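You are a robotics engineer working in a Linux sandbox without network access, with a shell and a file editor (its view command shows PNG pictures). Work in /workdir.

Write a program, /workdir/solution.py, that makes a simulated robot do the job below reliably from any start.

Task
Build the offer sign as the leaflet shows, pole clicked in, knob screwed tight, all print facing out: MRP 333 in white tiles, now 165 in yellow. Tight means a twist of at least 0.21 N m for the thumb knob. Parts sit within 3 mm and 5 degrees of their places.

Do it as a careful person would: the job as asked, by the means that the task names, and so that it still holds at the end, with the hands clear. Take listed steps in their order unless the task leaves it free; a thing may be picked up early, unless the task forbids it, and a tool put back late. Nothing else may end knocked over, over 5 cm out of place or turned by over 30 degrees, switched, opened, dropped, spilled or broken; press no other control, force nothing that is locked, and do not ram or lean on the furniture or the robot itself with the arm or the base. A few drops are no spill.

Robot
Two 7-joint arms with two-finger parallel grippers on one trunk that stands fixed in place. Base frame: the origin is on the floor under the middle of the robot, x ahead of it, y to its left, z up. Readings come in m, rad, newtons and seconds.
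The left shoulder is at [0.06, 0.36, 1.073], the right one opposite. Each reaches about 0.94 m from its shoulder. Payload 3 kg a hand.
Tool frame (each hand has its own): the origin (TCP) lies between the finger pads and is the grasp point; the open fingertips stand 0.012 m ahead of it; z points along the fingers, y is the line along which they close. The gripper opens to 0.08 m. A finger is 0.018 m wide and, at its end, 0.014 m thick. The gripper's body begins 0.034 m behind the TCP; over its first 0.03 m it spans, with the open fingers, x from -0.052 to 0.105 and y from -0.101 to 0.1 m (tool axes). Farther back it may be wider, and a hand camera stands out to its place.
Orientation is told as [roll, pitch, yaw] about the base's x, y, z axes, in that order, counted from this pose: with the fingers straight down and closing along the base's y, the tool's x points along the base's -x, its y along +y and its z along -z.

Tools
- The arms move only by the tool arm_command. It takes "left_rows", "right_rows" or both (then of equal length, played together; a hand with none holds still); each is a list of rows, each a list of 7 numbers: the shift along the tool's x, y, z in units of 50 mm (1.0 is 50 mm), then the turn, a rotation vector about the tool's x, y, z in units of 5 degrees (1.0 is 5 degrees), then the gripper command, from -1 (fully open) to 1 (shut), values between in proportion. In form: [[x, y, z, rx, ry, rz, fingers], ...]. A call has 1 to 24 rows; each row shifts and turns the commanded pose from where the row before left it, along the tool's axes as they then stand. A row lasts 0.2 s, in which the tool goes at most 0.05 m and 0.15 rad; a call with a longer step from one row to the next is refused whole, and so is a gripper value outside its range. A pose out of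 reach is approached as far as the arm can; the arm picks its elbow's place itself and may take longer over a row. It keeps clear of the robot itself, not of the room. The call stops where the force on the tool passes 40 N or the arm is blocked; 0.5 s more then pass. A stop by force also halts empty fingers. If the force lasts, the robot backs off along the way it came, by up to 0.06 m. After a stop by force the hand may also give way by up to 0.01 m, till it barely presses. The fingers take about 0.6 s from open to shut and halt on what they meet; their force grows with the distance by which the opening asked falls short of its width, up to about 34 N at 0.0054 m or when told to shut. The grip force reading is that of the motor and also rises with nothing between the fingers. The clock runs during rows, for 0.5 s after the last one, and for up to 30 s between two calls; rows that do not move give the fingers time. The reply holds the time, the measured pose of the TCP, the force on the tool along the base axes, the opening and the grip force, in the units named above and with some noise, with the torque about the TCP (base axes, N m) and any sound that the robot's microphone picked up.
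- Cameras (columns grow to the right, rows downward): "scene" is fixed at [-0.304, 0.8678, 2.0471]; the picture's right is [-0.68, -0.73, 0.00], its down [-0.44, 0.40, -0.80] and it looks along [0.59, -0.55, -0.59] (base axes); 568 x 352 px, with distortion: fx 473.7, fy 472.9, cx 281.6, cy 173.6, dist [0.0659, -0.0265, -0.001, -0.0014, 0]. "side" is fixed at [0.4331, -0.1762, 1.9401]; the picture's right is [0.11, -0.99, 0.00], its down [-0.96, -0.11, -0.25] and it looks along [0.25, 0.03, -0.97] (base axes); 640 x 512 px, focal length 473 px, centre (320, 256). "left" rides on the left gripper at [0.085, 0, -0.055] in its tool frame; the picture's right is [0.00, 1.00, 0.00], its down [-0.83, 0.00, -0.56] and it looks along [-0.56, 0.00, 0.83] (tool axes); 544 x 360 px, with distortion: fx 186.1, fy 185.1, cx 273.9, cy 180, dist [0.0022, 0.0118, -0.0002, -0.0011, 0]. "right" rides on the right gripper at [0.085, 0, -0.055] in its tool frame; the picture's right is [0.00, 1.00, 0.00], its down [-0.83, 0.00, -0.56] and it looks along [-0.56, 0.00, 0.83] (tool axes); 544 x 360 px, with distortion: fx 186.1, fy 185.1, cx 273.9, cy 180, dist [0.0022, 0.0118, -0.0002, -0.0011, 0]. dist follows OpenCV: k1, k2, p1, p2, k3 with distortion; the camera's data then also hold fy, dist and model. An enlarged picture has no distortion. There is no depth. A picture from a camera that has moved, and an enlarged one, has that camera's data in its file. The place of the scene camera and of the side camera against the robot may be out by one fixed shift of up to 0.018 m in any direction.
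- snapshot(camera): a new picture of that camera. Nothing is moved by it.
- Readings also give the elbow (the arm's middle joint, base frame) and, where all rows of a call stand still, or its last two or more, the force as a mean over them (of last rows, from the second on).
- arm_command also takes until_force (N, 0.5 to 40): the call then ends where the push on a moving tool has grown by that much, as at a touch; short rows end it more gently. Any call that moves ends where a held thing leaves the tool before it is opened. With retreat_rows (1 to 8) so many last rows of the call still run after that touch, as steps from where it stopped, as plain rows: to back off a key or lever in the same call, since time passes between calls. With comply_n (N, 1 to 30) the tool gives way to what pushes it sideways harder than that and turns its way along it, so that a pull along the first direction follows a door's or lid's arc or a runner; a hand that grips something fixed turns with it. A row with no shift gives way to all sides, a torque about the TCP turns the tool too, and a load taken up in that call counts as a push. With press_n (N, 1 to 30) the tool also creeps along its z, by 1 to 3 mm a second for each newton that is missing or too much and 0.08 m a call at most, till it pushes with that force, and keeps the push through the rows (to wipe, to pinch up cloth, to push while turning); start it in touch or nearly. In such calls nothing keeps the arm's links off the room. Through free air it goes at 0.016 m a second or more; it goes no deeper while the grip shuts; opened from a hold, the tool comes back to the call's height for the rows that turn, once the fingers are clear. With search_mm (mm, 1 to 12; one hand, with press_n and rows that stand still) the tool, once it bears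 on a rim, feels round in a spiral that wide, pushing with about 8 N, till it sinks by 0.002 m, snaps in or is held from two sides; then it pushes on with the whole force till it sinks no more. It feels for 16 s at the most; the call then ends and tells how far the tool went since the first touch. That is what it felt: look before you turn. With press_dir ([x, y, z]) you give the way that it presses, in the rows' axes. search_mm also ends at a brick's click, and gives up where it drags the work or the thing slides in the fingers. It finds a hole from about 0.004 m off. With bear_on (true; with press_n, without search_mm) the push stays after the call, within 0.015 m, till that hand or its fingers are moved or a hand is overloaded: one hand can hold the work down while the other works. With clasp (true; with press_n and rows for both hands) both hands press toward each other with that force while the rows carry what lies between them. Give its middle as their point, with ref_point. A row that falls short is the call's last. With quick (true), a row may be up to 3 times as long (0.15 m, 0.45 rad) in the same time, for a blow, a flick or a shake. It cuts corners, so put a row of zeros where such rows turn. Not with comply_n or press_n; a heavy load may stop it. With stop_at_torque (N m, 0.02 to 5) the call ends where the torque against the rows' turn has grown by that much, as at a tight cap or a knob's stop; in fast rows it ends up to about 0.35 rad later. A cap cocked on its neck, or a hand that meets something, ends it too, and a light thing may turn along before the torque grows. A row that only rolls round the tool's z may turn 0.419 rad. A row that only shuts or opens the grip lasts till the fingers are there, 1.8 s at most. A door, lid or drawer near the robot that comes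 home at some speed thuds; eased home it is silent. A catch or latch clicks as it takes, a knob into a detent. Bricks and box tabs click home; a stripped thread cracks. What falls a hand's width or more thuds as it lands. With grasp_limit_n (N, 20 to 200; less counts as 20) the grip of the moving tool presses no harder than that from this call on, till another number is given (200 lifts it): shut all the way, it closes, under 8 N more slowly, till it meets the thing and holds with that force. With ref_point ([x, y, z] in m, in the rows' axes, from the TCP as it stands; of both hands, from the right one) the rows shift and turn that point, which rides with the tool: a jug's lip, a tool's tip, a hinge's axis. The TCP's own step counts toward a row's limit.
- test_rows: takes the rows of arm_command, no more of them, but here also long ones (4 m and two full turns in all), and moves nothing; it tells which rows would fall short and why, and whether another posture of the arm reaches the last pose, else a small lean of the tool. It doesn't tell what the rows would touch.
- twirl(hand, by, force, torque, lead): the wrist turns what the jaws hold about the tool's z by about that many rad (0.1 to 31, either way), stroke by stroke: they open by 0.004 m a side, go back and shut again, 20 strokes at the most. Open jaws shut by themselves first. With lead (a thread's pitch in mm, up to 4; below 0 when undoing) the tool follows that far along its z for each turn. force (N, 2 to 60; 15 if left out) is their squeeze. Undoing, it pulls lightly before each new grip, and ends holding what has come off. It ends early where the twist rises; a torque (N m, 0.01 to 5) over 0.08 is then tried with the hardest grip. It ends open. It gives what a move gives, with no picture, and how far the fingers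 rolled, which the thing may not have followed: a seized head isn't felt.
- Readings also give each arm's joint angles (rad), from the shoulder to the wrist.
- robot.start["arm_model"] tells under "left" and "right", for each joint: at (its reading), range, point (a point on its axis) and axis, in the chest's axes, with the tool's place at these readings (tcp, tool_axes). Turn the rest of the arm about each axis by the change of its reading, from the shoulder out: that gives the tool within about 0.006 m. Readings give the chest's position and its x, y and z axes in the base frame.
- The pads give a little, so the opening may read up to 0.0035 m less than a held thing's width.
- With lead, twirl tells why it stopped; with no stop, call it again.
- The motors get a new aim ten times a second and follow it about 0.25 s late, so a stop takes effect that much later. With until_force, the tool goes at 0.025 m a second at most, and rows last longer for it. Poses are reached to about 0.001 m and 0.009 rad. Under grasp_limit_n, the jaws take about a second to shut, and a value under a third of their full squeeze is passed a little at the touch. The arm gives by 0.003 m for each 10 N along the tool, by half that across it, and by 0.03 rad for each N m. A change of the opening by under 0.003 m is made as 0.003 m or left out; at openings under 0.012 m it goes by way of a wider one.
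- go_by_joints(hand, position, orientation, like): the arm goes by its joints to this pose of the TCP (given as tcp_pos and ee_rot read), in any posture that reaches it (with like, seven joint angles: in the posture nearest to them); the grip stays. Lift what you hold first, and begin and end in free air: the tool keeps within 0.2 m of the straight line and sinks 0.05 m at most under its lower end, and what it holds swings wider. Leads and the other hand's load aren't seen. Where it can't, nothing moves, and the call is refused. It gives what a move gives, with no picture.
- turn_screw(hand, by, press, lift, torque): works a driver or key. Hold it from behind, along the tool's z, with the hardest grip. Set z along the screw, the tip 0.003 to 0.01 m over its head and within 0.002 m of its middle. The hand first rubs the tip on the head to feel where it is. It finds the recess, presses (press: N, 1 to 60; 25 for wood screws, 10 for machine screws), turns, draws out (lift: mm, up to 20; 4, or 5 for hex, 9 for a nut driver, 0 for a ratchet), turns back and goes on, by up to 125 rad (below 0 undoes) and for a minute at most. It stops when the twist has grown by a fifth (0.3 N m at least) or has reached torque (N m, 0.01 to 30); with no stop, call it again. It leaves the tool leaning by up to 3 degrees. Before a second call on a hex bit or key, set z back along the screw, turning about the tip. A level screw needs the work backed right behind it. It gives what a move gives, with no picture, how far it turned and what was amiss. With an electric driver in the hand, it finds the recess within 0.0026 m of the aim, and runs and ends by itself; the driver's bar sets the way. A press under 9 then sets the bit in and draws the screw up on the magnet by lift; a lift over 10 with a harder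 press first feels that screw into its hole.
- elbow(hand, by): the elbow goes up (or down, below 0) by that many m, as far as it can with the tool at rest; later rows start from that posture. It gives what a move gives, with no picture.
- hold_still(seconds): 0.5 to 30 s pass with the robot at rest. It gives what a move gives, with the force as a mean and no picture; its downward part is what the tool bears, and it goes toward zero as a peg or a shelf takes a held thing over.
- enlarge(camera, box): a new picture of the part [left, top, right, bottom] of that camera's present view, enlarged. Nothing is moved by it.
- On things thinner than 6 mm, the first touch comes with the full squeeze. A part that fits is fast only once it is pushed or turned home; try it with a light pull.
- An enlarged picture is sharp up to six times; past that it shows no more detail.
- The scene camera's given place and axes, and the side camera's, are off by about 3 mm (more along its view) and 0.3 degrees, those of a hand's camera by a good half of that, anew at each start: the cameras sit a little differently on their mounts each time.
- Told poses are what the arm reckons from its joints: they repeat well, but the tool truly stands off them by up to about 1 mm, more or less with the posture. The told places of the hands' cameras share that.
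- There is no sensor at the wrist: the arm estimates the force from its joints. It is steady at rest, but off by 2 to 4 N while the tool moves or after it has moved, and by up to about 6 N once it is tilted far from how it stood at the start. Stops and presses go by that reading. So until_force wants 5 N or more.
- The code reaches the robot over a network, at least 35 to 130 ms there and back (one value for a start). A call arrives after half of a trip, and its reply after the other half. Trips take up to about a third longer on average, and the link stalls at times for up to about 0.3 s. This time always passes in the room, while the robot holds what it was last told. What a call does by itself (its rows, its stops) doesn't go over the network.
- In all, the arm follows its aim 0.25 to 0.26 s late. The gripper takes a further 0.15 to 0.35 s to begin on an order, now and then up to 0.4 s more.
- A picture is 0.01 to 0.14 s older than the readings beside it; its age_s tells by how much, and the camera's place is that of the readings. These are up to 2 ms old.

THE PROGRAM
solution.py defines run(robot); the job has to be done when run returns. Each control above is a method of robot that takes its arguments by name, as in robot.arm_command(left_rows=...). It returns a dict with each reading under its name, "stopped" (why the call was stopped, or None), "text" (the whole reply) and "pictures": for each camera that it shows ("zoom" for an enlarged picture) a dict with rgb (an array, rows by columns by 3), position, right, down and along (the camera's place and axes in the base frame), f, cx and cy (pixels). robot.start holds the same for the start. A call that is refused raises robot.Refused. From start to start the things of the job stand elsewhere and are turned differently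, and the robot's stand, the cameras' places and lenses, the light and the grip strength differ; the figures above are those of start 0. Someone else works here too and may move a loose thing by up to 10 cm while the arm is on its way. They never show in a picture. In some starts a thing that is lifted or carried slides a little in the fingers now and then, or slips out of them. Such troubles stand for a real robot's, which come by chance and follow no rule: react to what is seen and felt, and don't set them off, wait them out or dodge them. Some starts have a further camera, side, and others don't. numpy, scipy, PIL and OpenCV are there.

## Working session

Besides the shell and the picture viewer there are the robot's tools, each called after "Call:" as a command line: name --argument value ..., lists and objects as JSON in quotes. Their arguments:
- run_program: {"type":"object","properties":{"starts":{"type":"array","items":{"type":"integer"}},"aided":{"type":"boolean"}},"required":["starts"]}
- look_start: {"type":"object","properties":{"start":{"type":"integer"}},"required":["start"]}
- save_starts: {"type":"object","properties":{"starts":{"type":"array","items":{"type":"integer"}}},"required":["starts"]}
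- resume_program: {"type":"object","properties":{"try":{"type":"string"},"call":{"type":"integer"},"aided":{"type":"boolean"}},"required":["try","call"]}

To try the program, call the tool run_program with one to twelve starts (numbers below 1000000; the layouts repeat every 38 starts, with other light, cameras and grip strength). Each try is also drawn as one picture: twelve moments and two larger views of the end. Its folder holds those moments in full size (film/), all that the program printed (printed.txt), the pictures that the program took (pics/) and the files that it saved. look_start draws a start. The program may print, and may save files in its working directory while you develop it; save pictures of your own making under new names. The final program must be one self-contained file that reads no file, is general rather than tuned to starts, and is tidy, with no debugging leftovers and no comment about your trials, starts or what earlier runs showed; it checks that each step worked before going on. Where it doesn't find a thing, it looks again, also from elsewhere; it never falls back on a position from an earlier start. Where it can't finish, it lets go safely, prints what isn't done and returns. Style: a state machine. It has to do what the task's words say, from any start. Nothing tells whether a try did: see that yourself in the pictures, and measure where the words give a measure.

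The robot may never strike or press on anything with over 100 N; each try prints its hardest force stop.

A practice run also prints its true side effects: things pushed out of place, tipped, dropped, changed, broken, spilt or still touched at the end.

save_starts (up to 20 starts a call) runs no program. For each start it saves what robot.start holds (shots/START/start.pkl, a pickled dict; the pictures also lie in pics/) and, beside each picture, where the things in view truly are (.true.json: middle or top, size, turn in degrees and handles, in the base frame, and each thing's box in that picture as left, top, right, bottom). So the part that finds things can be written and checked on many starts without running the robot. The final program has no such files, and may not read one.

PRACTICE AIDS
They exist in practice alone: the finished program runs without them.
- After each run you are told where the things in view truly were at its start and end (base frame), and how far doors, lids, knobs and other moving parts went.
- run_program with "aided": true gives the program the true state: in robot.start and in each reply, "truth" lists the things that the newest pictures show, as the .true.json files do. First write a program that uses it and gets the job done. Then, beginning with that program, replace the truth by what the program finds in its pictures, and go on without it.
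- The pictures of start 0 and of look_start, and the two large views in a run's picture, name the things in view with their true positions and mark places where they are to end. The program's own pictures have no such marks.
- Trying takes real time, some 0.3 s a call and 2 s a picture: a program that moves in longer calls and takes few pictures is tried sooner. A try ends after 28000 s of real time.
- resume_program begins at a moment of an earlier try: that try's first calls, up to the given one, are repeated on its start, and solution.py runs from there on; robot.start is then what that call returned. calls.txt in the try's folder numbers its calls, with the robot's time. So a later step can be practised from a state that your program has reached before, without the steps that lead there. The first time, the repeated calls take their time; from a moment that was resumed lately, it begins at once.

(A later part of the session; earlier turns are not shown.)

```bash
cd /workdir; cat src/50_arm.py src/60_world.py
```

```text
# ---------------------------------------------------------------------------
# The arms: reach, motion, grip and the hands' cameras.
# ---------------------------------------------------------------------------

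class Setback(Exception):
    """A step did not go as it should."""


class NoWay(Setback):
    """An arm cannot get to where it is wanted."""


DOWN = np.diag([-1.0, 1.0, -1.0, 1.0])
FULL_OPENING = 0.08
STIFFNESS = 2000.0
SIGHT = 20 * DEG
WRIST_LENGTH, WRIST_OFFSET, UPPER_ARM, FOREARM, ELBOW_CRANK = 0.207, 0.088, 0.3266, 0.3928, 0.215
TWIST_MIDDLE, TWIST_RANGE = 45 * DEG, 155 * DEG


def camera_pose(picture):
    pose = shift(*picture["position"])
    pose[:3, :3] = Rotation.from_matrix(np.c_[picture["right"], picture["down"], picture["along"]]).as_matrix()
    return pose


def swing_of(pose):
    """Rotation vector that swings the fingers from straight down to where they point."""
    return unit(np.cross(-EZ, pose[:3, 2])) * math.acos(min(1.0, max(-1.0, -pose[2, 2])))


class Arm:
    def __init__(self, robot, side):
        start = robot.start
        self.robot, self.side = robot, side
        self.handedness = 1 if side == "left" else -1
        self.shoulder = np.array(start["chest position"]) + np.array(start["arm_model"][side]["point"][0])
        self.heard_snap, self.grip, self.failures = False, None, []
        self.read(start)
        self.aim, self.opening = self.pose, FULL_OPENING
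        picture = start["pictures"][side]
        self.told_mount = self.mount = invert(self.pose) @ camera_pose(picture)
        self.focal, self.centre = picture["f"], np.array([picture["cx"], picture["cy"]])
        self.picture_size = np.array(picture["rgb"].shape[1::-1])
        self.white = (1.0, 1.0, 1.0)
        self.rest = shift(0.38, self.handedness * 0.5, 1.16) @ DOWN

    def read(self, reply):
        side = self.side
        self.pose = shift(*reply[side + "_tcp_pos"]) @ DOWN
        self.pose[:3, :3] = Rotation.from_euler("xyz", reply[side + "_ee_rot"]).as_matrix() @ DOWN[:3, :3]
        self.gap, self.force = reply[side + "_finger_gap"], np.array(reply[side + "_wrist_force"])
        self.heard_snap |= any(line.startswith("heard") and ("snap" in line or "click" in line)
                               for line in reply.get("text", "").splitlines())
        return reply

    def call(self, control, **arguments):
        try:
            return getattr(self.robot, control)(**arguments)
        except self.robot.Refused as refusal:
            raise Setback(f"{control} was refused: {refusal}") from None

    # Reach.  The first four also take stacks of poses.

    def wrist(self, pose):
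        """The wrist's two joints: the one on the tool's axis, and the one that the forearm holds."""
        axis = pose[..., :3, 2]
        roll = pose[..., :3, 3] - WRIST_LENGTH * axis
        out = roll - self.shoulder
        return roll, roll - WRIST_OFFSET * unit(out - axis * np.sum(out * axis, axis=-1, keepdims=True))

    def spare_reach(self, pose):
        return UPPER_ARM + FOREARM - np.linalg.norm(self.wrist(pose)[1] - self.shoulder, axis=-1)

    def bearing(self, pose):
        out = pose[..., :3, 3] - WRIST_LENGTH * pose[..., :3, 2] - self.shoulder
        return np.arctan2(out[..., 1], out[..., 0])

    def twist(self, pose):
        """How far the last joint stands from the middle of its range."""
        yaw = np.arctan2(-pose[..., 1, 0] - pose[..., 0, 1], pose[..., 1, 1] - pose[..., 0, 0])
        return wrapped(yaw - self.bearing(pose) + self.handedness * TWIST_MIDDLE)

    def reaches(self, pose, spare=0.012):
        return self.spare_reach(pose) > spare and abs(self.twist(pose)) < TWIST_RANGE

    def within_reach(self, pose, spare=0.02):
        """The pose, drawn level toward the shoulder as far as need be."""
        inward = unit((self.shoulder - pose[:3, 3]) * (1, 1, 0))
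        for _ in range(6):
            pose = nudged(pose, inward * max(spare - self.spare_reach(pose), 0))
        return pose

    def forearm(self, pose):
        """Centres of balls that cover the wrist and the forearm, which bulges to the left."""
        roll, bend = self.wrist(pose)
        for _ in range(2):
            span = min(float(np.linalg.norm(bend - self.shoulder)), UPPER_ARM + FOREARM - 1e-4)
            out = unit(bend - self.shoulder)
            along = (UPPER_ARM ** 2 - FOREARM ** 2 + span ** 2) / (2 * span)
            elbow = self.shoulder + out * along + unit(EZ - out * out[2]) * math.sqrt(max(UPPER_ARM ** 2 - along ** 2, 0))
            ahead = unit(bend - elbow)
            ahead = unit(ahead - ELBOW_CRANK * unit(EZ - ahead * ahead[2]))
            left = unit(np.cross(ahead, pose[:3, 2]))
            left *= math.copysign(1, left @ np.cross(EZ, ahead))
            bend = roll - WRIST_OFFSET * np.cross(pose[:3, 2], left)
        balls = np.array([(0, 0), (0, 0.07), (0.09, 0.06), (0.16, 0.04), (0.23, 0), (0.3, 0)])
        return np.vstack([roll, bend + balls @ (-ahead, left)])

    # Motion

    def turning(self, start, end):
        """A bound on the angle that the tool turns through on its way."""
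        yaws = [self.twist(pose) + self.bearing(pose) for pose in (start, end)]
        swing = float(np.linalg.norm(swing_of(end) - swing_of(start)))
        return swing + abs(yaws[1] - yaws[0]) + 0.3 * abs(self.bearing(end) - self.bearing(start))

    def path(self, start, end, shares):
        """Poses on the straight way; the tool turns the way round that its last joint allows."""
        swings, twists = (swing_of(start), swing_of(end)), (self.twist(start), self.twist(end))
        poses = []
        for share in shares:
            pose = shift(*start[:3, 3] + (end[:3, 3] - start[:3, 3]) * share)
            pose = pose @ turn(swings[0] + (swings[1] - swings[0]) * share)
            twist = twists[0] + (twists[1] - twists[0]) * share
            poses.append(pose @ turn(EZ, twist - self.twist(pose @ DOWN)) @ DOWN)
        return poses

    def follow(self, poses, **options):
        """Runs through the poses, one in each row, and gives the last reply."""
        grip = 1 - 2 * self.opening / FULL_OPENING
        for first in range(0, len(poses), 24):
            batch = poses[first:first + 24]
            steps = [invert(start) @ end for start, end in zip([self.aim, *batch], batch)]
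            rows = [[*step[:3, 3] / 0.05, *rotation_between(np.eye(4), step) / (5 * DEG), grip] for step in steps]
            reply = self.read(self.call("arm_command", **{self.side + "_rows": np.array(rows).tolist()}, **options))
            self.aim = batch[-1]
            if reply["stopped"] or distance(self.aim, self.pose) > 2 * MM or angle_between(self.aim, self.pose) > DEG:
                self.aim = self.pose
            if reply["stopped"]:
                break
        return reply

    def move(self, *goals, stride=0.04, **options):
        """Goes by straight lines from goal to goal, easing in and out."""
        poses = []
        for start, end in zip((self.aim, *goals), goals):
            rows = max(distance(start, end) / stride, self.turning(start, end) / 0.125)
            speeds = np.ones(math.ceil(rows + 1e-9))
            if rows > 1.5 and stride > 0.01:
                speeds = np.r_[0.5, np.ones(math.ceil(rows - 1)), 0.5]
            poses += self.path(start, end, np.cumsum(speeds) / speeds.sum())
        return self.follow(poses, **options)

    def go(self, *goals, **options):
        """A move through free air; it has to arrive."""
        for way in (goals, goals[-1:]):
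            reply = self.move(*way, **options)
            if reply["stopped"]:
                raise Setback(f"the {self.side} arm was stopped: {reply['stopped']}")
            if distance(self.pose, goals[-1]) < 4 * MM and angle_between(self.pose, goals[-1]) < 2.5 * DEG:
                return
        raise NoWay(f"the {self.side} arm fell short")

    def creep(self, move, force=None, stride=0.004, **options):
        """Shifts the tool slowly.  With a force it stops at a touch; gives whether it did."""
        rows = math.ceil(np.linalg.norm(move) / stride + 1e-9)
        poses = [nudged(self.aim, np.array(move) * (row + 1) / rows) for row in range(rows)]
        return bool(self.follow(poses, **({"until_force": force} if force else {}), **options)["stopped"])

    def settle(self, goal, point=(0, 0, 0), within=0.35 * MM):
        """Trims the pose until the point, given in tool axes, is where the goal puts it."""
        for _ in range(5):
            rotation = rotation_between(self.pose, goal)
            askew = np.linalg.norm(rotation) > 0.6 * DEG
            if not askew and np.linalg.norm(carry(goal, point) - carry(self.pose, point)) < within:
                break
            rotation = rotation * askew
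            miss = carry(goal, point) - carry(nudged(self.pose, rotation=rotation), point)
            self.go(nudged(self.aim, miss, rotation), stride=0.008)

    def press(self, force, **options):
        """Presses straight down with so many newtons and keeps the push."""
        self.follow([self.aim] * 10, press_n=force, press_dir=(self.pose[:3, :3].T @ -EZ).tolist(), **options)

    def ease(self):
        """Takes back the push that the tool bears down with."""
        for _ in range(3):
            if self.force[2] < 5:
                break
            self.follow([raised(self.aim, self.force[2] / STIFFNESS)])
        self.aim = self.pose

    def rise(self, height=0.028):
        self.go(self.within_reach(raised(self.aim, height), 0.003), stride=0.012)

    def set_opening(self, opening):
        if opening != self.opening:
            self.opening = opening
            self.follow([self.aim])

    def holds(self):
        """Whether the fingers stand as far apart as their grip wants."""
        return abs(self.gap - self.grip.width) < min(2.5 * MM, self.grip.width / 2)

    def twirl(self, angle, squeeze, torque):
        """Screws in what is between the fingers and ends open.  Gives whether the torque was reached."""
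        reply = self.read(self.call("twirl", hand=self.side, by=angle, force=squeeze, torque=torque, lead=THREAD_PITCH))
        self.aim, self.opening = self.pose, self.gap
        return "rose to the torque" in (reply["stopped"] or "")

    # Camera

    def camera(self, pose=None):
        return (self.pose if pose is None else pose) @ self.mount

    def picture(self, left, top, right, bottom):
        """An enlarged View of a part of the camera's picture."""
        box = [int(round(value)) for value in (left, top, right, bottom)]
        picture = self.call("enlarge", camera=self.side, box=box)["pictures"]["zoom"]
        self.pose = camera_pose(picture) @ invert(self.told_mount)
        blockers = [(finger_shape(round(self.gap / MM)), self.pose)]
        return View(picture["rgb"], self.camera(), picture["f"], (picture["cx"], picture["cy"]), blockers, self.white)

    def viewpoint(self, target, span, slant, yaw):
        """The pose from which the camera, slanted from the upright, has the target so far ahead."""
        pose = turn(EZ, yaw) @ turn(EY, SIGHT - slant) @ DOWN
        return nudged(pose, target - carry(pose, self.mount[:3, 3] + span * np.array([-math.sin(SIGHT), 0, math.cos(SIGHT)])))

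    def faces(self, points):
        """Whether most of the points lie within the camera's picture."""
        local = carry(invert(self.camera()), points)
        return np.mean((self.focal * abs(local[:, :2]) < local[:, 2:] * self.picture_size / 2).all(axis=1)) > 0.7

    def look_at(self, points, margin=6 * MM, most=6.0):
        """The closest View that shows the points."""
        local = carry(invert(self.camera()), points)
        depth = np.maximum(local[:, 2:], 0.02)
        pixels, margin = self.centre + self.focal * local[:, :2] / depth, self.focal * margin / depth
        low = np.clip((pixels - margin).min(axis=0), 0, self.picture_size)
        high = np.clip((pixels + margin).max(axis=0), 0, self.picture_size)
        half = self.picture_size / 2 * max(((high - low) / self.picture_size).max(), 1 / most)
        middle = np.clip((low + high) / 2, half, self.picture_size - half)
        return self.picture(*(middle - half), *(middle + half))

    def calibrate(self):
        """Finds how the camera truly sits on the hand, and its white, from the look of the fingers."""
        marks = finger_marks(self.gap)
        views = [self.look_at(carry(self.pose, half), 9 * MM) for half in np.split(marks.points, 2)]
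        for view in views:
            view.blockers = []
        camera = views[0].camera
        match = fit(marks, self.pose, views, freedoms(camera, (3, 3, 5), (0.3, 0.3, 0.3)), pivot=camera[:3, 3], tries=20)
        if match.score < 0.6:
            return False
        self.mount = invert(match.pose) @ camera
        backs = [[(8.8 * MM, side * (self.gap / 2 + 12 * MM), z * MM) for z in range(-3, 7)] for side in (-1, 1)]
        white = np.median([view.sample(view.rgb, view.project(carry(match.pose, back))[0])
                           for view, back in zip(views, backs)], axis=(0, 1))
        self.white = np.maximum(white, 40) / 190
        return True


# ---------------------------------------------------------------------------
# The world as it is believed to be, and free ways through it.
# ---------------------------------------------------------------------------

SAFE_GAP, ARM_GAP, FOREARM_RADIUS = 14 * MM, 45 * MM, 0.06


class Thing:
    """Something that stands on its own, sits in a seat of another thing, or is held by an arm."""

    def __init__(self, name, shape):
        self.name, self.shape = name, shape
        self.base = self.seat = self.offset = self.digit = None
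        self.sure = self.fast = self.fallen = False
        self.misses = 0

    @property
    def root(self):
        return self.base.root if isinstance(self.base, Thing) else self

    @property
    def known(self):
        return self.root.offset is not None

    @property
    def pose(self):
        return self.offset if self.base is None else self.base.pose @ self.offset

    @pose.setter
    def pose(self, pose):
        self.offset = pose if self.base is None else invert(self.base.pose) @ pose

    @property
    def body(self):
        return self.shape, self.pose

    @property
    def corners(self):
        return carry(self.pose, self.shape.corners)

    @property
    def middle(self):
        return carry(self.pose, self.shape.middle)

    @property
    def lift(self):
        """How far it has to be drawn straight up to come free."""
        return (self.seat.entry if self.seat else SLOT_DEPTH * MM if self.shape in CARDS else 8 * MM) + 5 * MM

    def edges_near(self, point, reach):
        """A few points of those edges that are within reach of the point."""
        points = carry(self.pose, self.shape.points)
        return points[thinned(np.flatnonzero(np.linalg.norm(points - point, axis=1) < reach), 30)]

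    def attach(self, base, offset, seat=None):
        self.base, self.offset, self.seat = base, offset, seat
        self.sure, self.fast = True, False

    def lose(self):
        """Keeps the pose only as a hint of where to look."""
        self.attach(None, self.pose)
        self.sure, self.fallen = False, True


class Seat:
    """A place on a base for a part of one shape, whose tip enters it so many mm above its end."""

    def __init__(self, base, shape, offset, entry, tip=(0, 0, 0)):
        self.base, self.shape, self.entry, self.tip = base, shape, entry * MM, np.array(tip) * MM
        self.offsets = [offset @ spin for spin in spins_of(shape)]

    @property
    def mouth(self):
        return carry(self.base.pose, carry(self.offsets[0], self.tip) + self.entry * EZ)

    def goal(self, offset):
        """Where the part is to end; a tilt of the base counts only for the place of the mouth."""
        return righted(self.base.pose, self.mouth) @ offset

    def nearest(self, offset):
        return min(self.offsets, key=lambda each: angle_between(each, offset))

    def misfit(self, offset):
        """How far a part with this offset stands beside its seat, above it, and tilted or turned in it."""
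        error = invert(self.nearest(offset)) @ offset
        move = carry(error, self.shape.middle) - self.shape.middle
        angle = tilt_of(error) if self.shape is KNOB else angle_between(np.eye(4), error)
        return math.hypot(*move[:2]), move[2], angle


class World:
    def __init__(self, arms):
        self.arms = arms
        self.station, self.rack = Thing("station", STATION), Thing("tile rack", RACK)
        self.holder, self.foot = Thing("parts holder", HOLDER), Thing("foot", FOOT)
        self.pole, self.frame, self.knob = Thing("pole", POLE), Thing("frame", FRAME), Thing("knob", KNOB)
        self.plate, self.disc = Thing("name plate", PLATE), Thing("disc", DISC)
        self.tiles = [Thing("white tile", WHITE_TILE) for _ in RACK_WHITE]
        self.tiles += [Thing("yellow tile", YELLOW_TILE) for _ in RACK_YELLOW]
        self.things = [self.station, self.rack, self.holder, self.foot, self.pole, self.frame, self.knob,
                       self.plate, self.disc, *self.tiles]
        stored = [(tile, self.rack, place) for tile, place in zip(self.tiles, RACK_WHITE + RACK_YELLOW)]
        stored += [(self.plate, self.holder, HOLDER_PLATE), (self.disc, self.holder, HOLDER_DISC),
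                   (self.pole, self.holder, HOLDER_POLE)]
        for part, base, place in stored:
            part.attach(base, at(place), Seat(base, part.shape, at(place), SOCKET_DEPTH if part is self.pole else SLOT_DEPTH))

    def bare_place(self, shape, pose):
        """A place on the table, as a seat."""
        return Seat(self.station, shape, invert(self.station.pose) @ pose, 0.0)

    def clear_for(self, part, pose, *but):
        """Whether a part at this pose would stand clear of the other things."""
        return clearance([(part.shape, pose)], self.bodies(part, *but), 5 * MM) == 5 * MM

    def set_in(self, part, seat, offset):
        if seat.base is self.station:
            part.attach(None, seat.goal(offset))
            part.fallen = True
        else:
            part.attach(seat.base, seat.offsets[0] if part is self.pole else offset, seat)

    def true_up(self):
        """Takes each part to sit true in its seat.  The foot follows what was last seen of the frame on it."""
        if self.frame.root is self.foot:
            place = carry(self.frame.pose, np.array(KNOB_ON_FRAME) * MM)
            self.foot.pose = standing((*place[:2], self.foot.pose[2, 3]), heading_of(self.frame.pose))
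        for thing in self.things:
            if thing.seat:
                thing.offset = thing.seat.nearest(thing.offset)

    @contextmanager
    def supposing(self):
        """Undoes, on leaving, all that was changed in the world."""
        saved = [dict(vars(thing)) for thing in self.things]
        try:
            yield
        finally:
            for thing, state in zip(self.things, saved):
                vars(thing).update(state)

    def occupant(self, seat):
        return next((thing for thing in self.things if thing.seat is seat), None)

    def load_of(self, arm):
        return next((thing for thing in self.things if thing.base is arm), None)

    def other(self, arm):
        return next(other for other in self.arms if other is not arm)

    def family(self, root):
        return [thing for thing in self.things if thing.root is root]

    def whole(self, root):
        """The shape of a thing together with all that sits in it."""
        shape = Shape()
        for thing in self.family(root):
            pose, link = np.eye(4), thing
            while link is not root:
                pose, link = link.offset @ pose, link.base
            shape.add(thing.shape, pose)
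        return shape

    def bodies(self, *but):
        return [thing.body for thing in self.things if thing.known and thing not in but]

    def table_spots(self, rights, backs):
        """Points of the table top, given in m to the right of and behind the middle of the station."""
        return carry(self.station.pose, [(right, back, 0.0) for right, back in product(rights, backs)])

    def arm_bodies(self, arm, pose, opening, *but):
        load = self.load_of(arm)
        bodies = [(finger_shape(round(opening / MM)), pose), (HAND, pose)]
        return bodies + ([(load.shape, pose @ load.offset)] if load and load not in but else [])

    def lowest(self, arm, pose):
        return min(carry(place, shape.corners)[:, 2].min() for shape, place in self.arm_bodies(arm, pose, arm.gap))

    def room(self, arm, pose, opening, *but):
        """The least clearance of the arm and its load at a pose, up to the safe gap."""
        obstacles = self.bodies(self.load_of(arm), *but)
        forearm = arm.forearm(pose)
        least = min([shape.nearest(place, forearm, SAFE_GAP + FOREARM_RADIUS) - FOREARM_RADIUS
                     for shape, place in obstacles], default=SAFE_GAP)
        return clearance(self.arm_bodies(arm, pose, opening, *but), obstacles, least)

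    def leeway(self, arm, pose, opening):
        """Like room, but the other arm counts too, and has to be given a wider berth."""
        other = self.other(arm)
        hands = self.arm_bodies(arm, pose, opening), self.arm_bodies(other, other.pose, other.gap)
        forearms = arm.forearm(pose), other.forearm(other.pose)
        apart = min(ARM_GAP, np.linalg.norm(forearms[0][:, None] - forearms[1], axis=2).min() - 2 * FOREARM_RADIUS)
        for hand, forearm in zip(hands, forearms[::-1]):
            for shape, place in hand:
                apart = shape.nearest(place, forearm, apart + FOREARM_RADIUS) - FOREARM_RADIUS
        return min(self.room(arm, pose, opening), clearance(*hands, apart) + SAFE_GAP - ARM_GAP)

    def overhang(self, arm, ends, vias):
        """By how many steps of 20 mm a way takes the arm's load nearer to the table's edge than need be."""
        load = self.load_of(arm)
        if not load:
            return 0
        backs = [carry(invert(self.station.pose) @ pose @ load.offset, load.shape.middle)[1] / MM for pose in ends + vias]
        return round(max(min(TABLE_FRONT + 70, *backs[:2]) - min(backs), 0) / 20)

    def route(self, arm, goal):
        """The poses by which the arm gets to the goal without touching anything."""
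        start, opening = arm.aim, max(arm.opening, arm.gap)
        ends = [(pose, self.leeway(arm, pose, opening) - 2 * MM) for pose in (start, goal)]
        least_spare = min(0.006, arm.spare_reach(start), arm.spare_reach(goal)) - MM

        def free(pose):
            need = min(SAFE_GAP - 2 * MM, *(room + 0.2 * distance(pose, end) for end, room in ends))
            return self.leeway(arm, pose, opening) >= need

        for vias in sorted(detours(arm, start, goal), key=partial(self.overhang, arm, [start, goal])):
            poses = []
            for first, second in zip([start, *vias], [*vias, goal]):
                count = math.ceil((distance(first, second) + 0.13 * arm.turning(first, second)) / 0.016 + 1e-9)
                poses += arm.path(first, second, (np.arange(count) + 1) / count)
            if all(arm.spare_reach(pose) > least_spare for pose in poses) and all(
                    free(pose) for first in (2, 0, 1, 3) for pose in poses[first::4]):
                return [*vias, goal]
        raise NoWay(f"the {arm.side} arm has no free way")


def detours(arm, start, goal):
    """Ways from start to goal, the plainest first."""
    yield []
    top = max(start[2, 3], goal[2, 3])
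    for back, rise in product((0.0, 0.07, 0.15), (0.0, 0.04, 0.08, 0.13, 0.19)):
        ends = [arm.within_reach(nudged(pose, (-back, 0, top + rise - pose[2, 3]))) for pose in (start, goal)]
        yield [via for via, end in zip(ends, (start, goal)) if distance(via, end) > 4 * MM]
        if rise and distance(*ends) + 0.13 * arm.turning(*ends) > 0.15:
            halfway = arm.path(*ends, [0.5])[0]
            yield [ends[0], arm.within_reach(nudged(halfway, (-0.12, 0, 0.03))), ends[1]]
    chance = np.random.default_rng(0)
    for _ in range(60):
        yield [arm.within_reach(nudged(pose, chance.uniform((-0.16, -0.1, 0), (0.02, 0.1, 0.2))))
               for pose in (start, goal)]
```

```bash
cd /workdir; cat src/65_grips.py src/67_plans.py
```

```text
# ---------------------------------------------------------------------------
# Grips: the usual ones, and makeshifts for parts that have fallen.
# ---------------------------------------------------------------------------

RELEASE, MAKESHIFT = 9 * MM, 2.5
KNOB_GRASP, KNOB_LOOSE = 21.0, 6.0
ALL_ROUND = range(-180, 180, 15)

# pose: the tool in the part's axes.  short: how far above the end of a slot the part has to be let go.
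# feel: how far past the pose the fingertips feel for what the part lies on.
Grip = namedtuple("Grip", "pose width opening cost short feel")


def grip(point, spin, lean, width, opening, cost=0.0, back=0.0, roll=0.0, short=0.0, feel=0.0):
    """With no spin or roll the fingers close along the part's x, and the camera and the lean are to its front."""
    pose = at(point) @ turn(EY, roll * DEG) @ turn(EZ, spin * DEG) @ turn(EX, lean * DEG)
    pose = pose @ turn(EZ, math.pi / 2) @ DOWN @ at((0, 0, -back))
    return Grip(pose, width * MM, opening * MM, cost, short * MM, feel * MM)


def tip_depth(lean):
    """How many mm the fingertips reach below the TCP when the fingers lean by so many degrees."""
    sine, cosine = abs(math.sin(lean * DEG)), math.cos(lean * DEG)
    return max(5.5 * sine + 12 * cosine, 8.9 * sine + 9.3 * cosine)


def edge_grips(width, height, opening):
    """A tile in a row is held by the upper ends of its sides, so that the fingers clear its neighbours."""
    return [grip((0, 2.5 - 12 * math.sin(lean * DEG), height - 8 + tip_depth(lean)), 0, lean, width - 1, opening,
                 (abs(lean - 28) - lean) / 100, short=9) for lean in (28, 21, 35, 42, 49)]


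def face_grips(point, cost=0.0, back=0.0, leans=range(-45, 46, 9), short=0.0):
    """A card is pinched by its faces, with the TCP drawn back from the point along the fingers."""
    return [grip(point, spin, way * lean, 3.5, 16, cost, back, short=short)
            for spin, way in ((90, 1), (270, -1)) for lean in leans]


def knob_grips():
    """Round its head: from above, from the side of the boss, or with the very tips of the fingers."""
    above = [((0, 0, KNOB_GRASP), lean, 0, 0.0) for lean in (0, 10, 20, 27, 34, 40)]
    aside = [((0, 0, 17), lean, 2.5, 0.2) for lean in (40, 50)]
    below = [((0, 0, 11), lean, 2.5, 0.2) for lean in (130, 140)]
    tips = [((0, 0, 17), lean, 8, 0.8) for lean in (30, 35, 40, 45, 52, 59)]
    return [grip(point, 0, side * lean, 27.2, 46, cost, back)
            for point, lean, back, cost in above + aside + below + tips for side in {1, -1}]


def tip_grips(x, z, roll, width, thickness=3.8, cost=0.0):
    """A part that lies flat is taken across its width with the fingertips."""
    grips = []
    for face, tilt, (spin, way) in product((1, -1), (0, 20, -20, 31, -31, 38, -38, 46, -46), ((0, 1), (180, -1))):
        point = (x, face * (thickness / 2 - 1.6 - tip_depth(tilt)), z)
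        grips.append(grip(point, spin, way * face * (90 - tilt), width - 1, min(width + 9, 79.5), MAKESHIFT + cost,
                          roll=roll, short=9 * (thickness < 5), feel=3))
    return grips


def card_makeshifts(width, height):
    """Across a card that lies flat, and by the faces at any corner or side of one that stands or leans."""
    grips = []
    for span, length, roll in ((width, height, 0), (height, width, 90)):
        for inset, cost in ((length / 2, 0.0), (11, 0.1), (1.5, 0.5)) if span < 72 else ():
            for along in {length / 2 - inset, inset - length / 2}:
                grips += tip_grips(*((along, height / 2) if roll else (0, height / 2 + along)), roll, span, cost=cost)
    for x, z in set(product((-1, 0, 1), repeat=2)) - {(0, 0)}:
        leans = [lean for lean in ALL_ROUND if abs(wrapped(lean * DEG - math.atan2(x, z))) < 62 * DEG]
        grips += face_grips((x * (width / 2 - 3), 0, height / 2 + z * (height / 2 - 3)), MAKESHIFT, leans=leans, short=9)
    return grips


GRIPS = {
    FOOT: [grip((0, 0, 40), spin, lean, 25.5, 50) for spin in (0, 90, 270) for lean in range(-30, 31, 10)],
    POLE: [grip((0, 0, 158), 0, lean, 16, 40) for lean in range(-40, 41, 10)],
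    FRAME: [grip((0, 0, 110), 180, lean, 23.7, 46) for lean in (-17, -9, 0, 10, 20)]
           + [grip((0, 0, 110), 0, lean, 23.7, 46, 0.6) for lean in (17, 9, 0, -10, -20)]
           + [grip((0, -6.8, 112), spin, lean, 37.3, 56, 0.8) for spin in (90, 270) for lean in range(-27, 28, 9)],
    KNOB: knob_grips(),
    YELLOW_TILE: edge_grips(40, 61, 42.7) + face_grips((0, 0, 58), 0.5),
    WHITE_TILE: edge_grips(30, 43, 38) + face_grips((0, 0, 42), 0.5),
    PLATE: [each for x in (0, 12, -12, 25, -25, -38) for each in face_grips((x, 0, 42), abs(x) / 100)],
    DISC: face_grips((0, 0, 55), back=16),
}
MAKESHIFTS = {
    POLE: [each for z, cost in ((125, 0.0), (158, 0.1), (85, 0.1), (50, 0.3)) for each in tip_grips(0, z, 0, 17, 16, cost)],
    FRAME: [grip(point, spin, lean, width, width + 18, MAKESHIFT + cost) for spin in (0, 180) for lean in ALL_ROUND
            for point, width, cost in (((0, 0, 110), 23.7, 0.0), ((0, 3, 85), 23.7, 0.0), ((-105.5, -63, 26), 2.9, 1.0),
                                       ((-105.5, -4, 40), 2.9, 1.0), ((105.5, -4, 40), 2.9, 1.0))],
    KNOB: [grip((0, 0, 17), 0, lean, 27.2, 42, MAKESHIFT, back) for lean in ALL_ROUND for back in (1, 8)],
    YELLOW_TILE: card_makeshifts(40, 61),
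    WHITE_TILE: card_makeshifts(30, 43),
    PLATE: card_makeshifts(110, 45),
    DISC: [each for roll in (0, 22, -22, 44, -44) for each in tip_grips(0, 55, roll, 72, cost=abs(roll) / 100)]
          + face_grips((0, 0, 55), MAKESHIFT, 27, range(-135, 136, 15), 9) + face_grips((0, 0, 4), MAKESHIFT, 0, range(120, 241, 15)),
}


# ---------------------------------------------------------------------------
# Plans: which arm moves a part with which grip, and where it stops on the way.
# ---------------------------------------------------------------------------

MOST_LEAN, MOST_CHECKS = 61 * DEG, 2500

# offset: the part's end pose in the axes of the seat's base.
Move = namedtuple("Move", "cost arm part grip seat offset")


def strain(arm, poses, rise, least_spare=10 * MM, most_cant=0.12):
    """How hard it is for the arm to stand at each pose and to rise from it; infinite where it cannot."""
    lean, cant, twist = np.arccos(np.clip(-poses[..., 2, 2], -1, 1)), abs(poses[..., 2, 1]), abs(arm.twist(poses))
    spare = np.minimum(arm.spare_reach(poses), arm.spare_reach(shift(z=rise) @ poses))
    cost = 12 * np.maximum(0.04 - spare, 0) + np.maximum(twist - TWIST_RANGE + 0.3, 0) + 0.02 * twist + 0.3 * lean + cant
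    for failed in arm.failures:
        there = np.linalg.norm(poses[..., :3, 3] - failed[:3, 3], axis=-1) < 0.02
        cost = cost + 0.6 * (there & (np.sum(poses[..., :3, :3] * failed[:3, :3], axis=(-1, -2)) > 1 + 2 * math.cos(8 * DEG)))
    return np.where((lean < MOST_LEAN) & (cant < most_cant) & (spare > least_spare) & (twist < TWIST_RANGE), cost, np.inf)


def clear_of_table(world, poses):
    """A quick test for many poses: whether the hand stays above the table or in front of it."""
    local = invert(world.station.pose) @ poses
    back, height = (local[..., axis, :3] @ HAND.corners.T + local[..., axis, 3:] for axis in (1, 2))
    return ((height > 0) | (back < TABLE_FRONT * MM)).all(axis=-1)


def roomy(world, arm, pose, opening, *but):
    """Whether the hand has room at this pose, and on its way there from above."""
    return all(world.room(arm, drawn_back(pose, length), opening, *but) > 0.4 * MM for length in (0, 0.012, 0.025))


class Relay:
    """The ways to bring a part into one of the goals, at once or from stop to stop.

    Its tables hold the cost of taking the part and of putting it down, by place, arm, grip and spin.
    Place 0 is where the part is.  Whether the hand has room is checked only along the cheapest way."""

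    def __init__(self, world, part, stops, goals, grips):
        self.world, self.part, self.seats = world, part, [None, *stops, *goals]
        self.ends = np.array([seat in goals for seat in self.seats])
        holder = part.base if part.base in world.arms else None
        self.grips = [holder.grip._replace(pose=invert(part.offset), cost=0.0), *grips] if holder else grips
        self.spins = np.array(spins_of(part.shape))
        self.places = np.array([part.pose, *(seat.goal(seat.offsets[0]) for seat in self.seats[1:])])
        self.tools = self.places[:, None, None] @ self.spins @ np.array([each.pose for each in self.grips])[:, None]
        put = np.stack([strain(arm, self.tools, goals[0].entry + 0.012) for arm in world.arms], axis=1)
        take = put.copy()
        take[0] = [strain(arm, self.tools[0], part.lift, 4 * MM, 0.6) for arm in world.arms]
        take += 1 + np.array([each.cost for each in self.grips])[:, None]
        put[0] = take[self.ends] = np.inf
        for place, tools in enumerate(self.tools):
            sunk = ~clear_of_table(world, tools)
            take[place][:, sunk] = put[place][:, sunk] = np.inf
        self.tables, self.checked = {"take": take, "put": put}, set()
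        if holder:
            in_hand = (0, world.arms.index(holder), 0, 0)
            take[0], take[in_hand] = np.inf, 0.0
            self.checked.add(("take", in_hand))

    def cheapest(self):
        """The cost of the cheapest way, and its entries in the tables."""
        take, put = self.tables["take"], self.tables["put"]
        takes, puts = take.min(axis=3), put.min(axis=3)
        ahead, before = np.where(self.ends, 0.0, np.inf), None
        while not np.array_equal(ahead, before):
            onward = puts + ahead[:, None, None]
            totals = takes + onward.min(axis=0)
            ahead, before = np.minimum(ahead, totals.min(axis=(1, 2))), ahead
        place, entries = 0, []
        while 0 < ahead[place] < np.inf:
            hand = np.unravel_index(totals[place].argmin(), totals[place].shape)
            entries.append(("take", (place, *hand, take[place][hand].argmin())))
            place = onward[(slice(None), *hand)].argmin()
            entries.append(("put", (place, *hand, put[place][hand].argmin())))
        return ahead[0], entries

    def has_room(self, kind, index):
        place, arm, number, spin = index
        each = self.grips[number]
        short = min(each.short, self.seats[place].entry) if kind == "put" else 0.0
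        tool = drawn_back(raised(self.tools[place, number, spin], short), each.feel / 2 * (place == 0))
        with self.world.supposing():
            self.part.attach(None, raised(self.places[place], short))
            return roomy(self.world, self.world.arms[arm], tool, each.opening if kind == "take" else each.width + RELEASE)

    def first_move(self):
        for _ in range(MOST_CHECKS):
            cost, entries = self.cheapest()
            if not entries:
                break
            unchecked = [entry for entry in (entries[0], *entries[:0:-1]) if entry not in self.checked]
            if not unchecked:
                (_, arm, number, taken), (place, _, _, put) = entries[0][1], entries[1][1]
                each, seat = self.grips[number], self.seats[place]
                return Move(cost, self.world.arms[arm], self.part, each._replace(pose=self.spins[taken] @ each.pose),
                            seat, seat.offsets[0] @ self.spins[put] @ invert(self.spins[taken]))
            kind, index = unchecked[0]
            self.checked.add((kind, index))
            if not self.has_room(kind, index):
                self.tables[kind][index] = np.inf
        return None


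def store_stops(world, part):
    """The free places in the holders in which a part can wait to be taken anew."""
    shape, stands = part.shape, [((0, 0, 0), 0)]
    base, places = {WHITE_TILE: (world.rack, RACK_WHITE + RACK_YELLOW), YELLOW_TILE: (world.rack, RACK_YELLOW),
                    PLATE: (world.holder, [HOLDER_PLATE]), DISC: (world.holder, [HOLDER_DISC, HOLDER_PLATE]),
                    POLE: (world.holder, [HOLDER_POLE])}.get(shape, (None, []))
    if shape is PLATE:
        stands += [((55, 0, 22.5), 90), ((-55, 0, 22.5), -90)]
    seats = [Seat(base, shape, at(place) @ turn(EZ, spin) @ turn(EY, roll * DEG) @ invert(at(tip)),
                  SOCKET_DEPTH if shape is POLE else SLOT_DEPTH, tip)
             for place, (tip, roll), spin in product(places, stands, (0, math.pi) if shape in CARDS else (0,))]
    return [seat for seat in seats if world.clear_for(part, seat.goal(seat.offsets[0]), base)]


def table_stops(world, part):
    """Ways to lay a part down on the freest spots of the table: one for each arm, and one for both."""
    others = world.bodies(part, world.station)
    spots = world.table_spots(np.arange(-0.3, 0.9, 0.04), (-0.055, -0.015, 0.025))
    gaps = np.array([clearance([(KNOB, shift(*spot))], others, part.shape.size + 0.05) for spot in spots])
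    spans = [np.linalg.norm(spots - arm.shoulder, axis=1) for arm in world.arms]
    chosen = {np.argmax(gaps - 0.25 * span) for span in (*spans, np.maximum(*spans) * 2)}
    poses = [shift(*spots[index]) @ rest for index in chosen for rest in ways_to_rest(part.shape)]
    return [world.bare_place(part.shape, pose) for pose in poses if world.clear_for(part, raised(pose, 6 * MM))]


def next_move(world, parts, seat, makeshift=True):
    """The move that brings one of the parts into the seat, or to a stop on the way there, or None."""
    usual = GRIPS[seat.shape]
    stages = [(usual, []), (usual, [table_stops if seat.shape is KNOB else store_stops])]
    if makeshift:
        stages.append((usual + MAKESHIFTS[seat.shape], [store_stops, table_stops]))
    for grips, kinds in stages:
        moves = [Relay(world, part, [stop for kind in kinds for stop in kind(world, part)], [seat], grips).first_move()
                 for part in parts]
        if any(moves):
            return min(filter(None, moves), key=lambda move: move.cost)
    return None


def clearing_move(world, parts, seat):
    """A move that lays the disc or the plate aside, if it keeps the hands from the parts; or None."""
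    for card in (world.disc, world.plate):
        if card.base is world.holder and card not in parts:
            with world.supposing():
                card.attach(None, None)
                in_the_way = next_move(world, parts, seat)
            stops = table_stops(world, card)
            if in_the_way and stops:
                return Relay(world, card, [], stops, MAKESHIFTS[card.shape]).first_move()
    return None


def twirl_stand(arms, knob):
    """The arm that best turns a knob whose seat is at this pose, and its upright pose for that."""
    pose = shift(*knob[:3, 3]) @ at((0, 0, KNOB_LOOSE + KNOB_GRASP)) @ DOWN
    arm = max(arms, key=lambda arm: arm.spare_reach(pose))
    return arm, nudged(pose, rotation=-arm.twist(pose) * EZ)


def pressing_stand(world, card):
    """An arm, and its pose with the shut fingertips on the top of a card."""
    top, stands = carry(card.pose, (0, 0, card.shape.corners[:, 2].max())), []
    for arm, each in product(world.arms, GRIPS[card.shape]):
        pose = card.pose @ each.pose
        tips = carry(pose, finger_shape(0).corners)
        pose = nudged(pose, top - tips[tips[:, 2] < tips[:, 2].min() + 0.3 * MM].mean(axis=0))
        stands.append((strain(arm, pose, 0.02, 4 * MM) + distance(arm.pose, pose) + angle_between(arm.pose, pose), arm, pose))
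    for cost, arm, pose in sorted(stands, key=lambda stand: stand[0]):
        if cost < math.inf and roomy(world, arm, pose, 0.0, card):
            return arm, pose
    raise NoWay(f"no hand can press the {card.name} home")


def foot_pulls(world):
    """The free level shifts of the foot after which a hand can turn the knob, the best first."""
    foot, pulls = world.foot, []
    others = world.bodies(world.station, *world.family(foot))
    for pull in product(np.arange(0, -0.13, -0.008), (0, 0.02, -0.02), [0.0]):
        way = [(FOOT, nudged(foot.pose, np.array(pull) * share)) for share in (0.25, 0.5, 0.75, 1)]
        end, length = way[-1][1], float(np.linalg.norm(pull))
        overhang = max(TABLE_FRONT * MM - carry(invert(world.station.pose) @ end, FOOT.corners)[:, 1].min(), 0)
        if not length or overhang < 0.02 and clearance(way, others, 0.01) > 0.007:
            knob = end @ at(POLE_IN_FOOT) @ at(FRAME_ON_POLE) @ at(KNOB_ON_FRAME)
            bother = 13 * length + 0.2 * bool(length) + 4 * abs(pull[1]) + 30 * overhang
            pulls.append((float(strain(*twirl_stand(world.arms, knob), 0.006)) + bother, pull))
    return [np.array(pull) for cost, pull in sorted(pulls) if cost < math.inf]
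```

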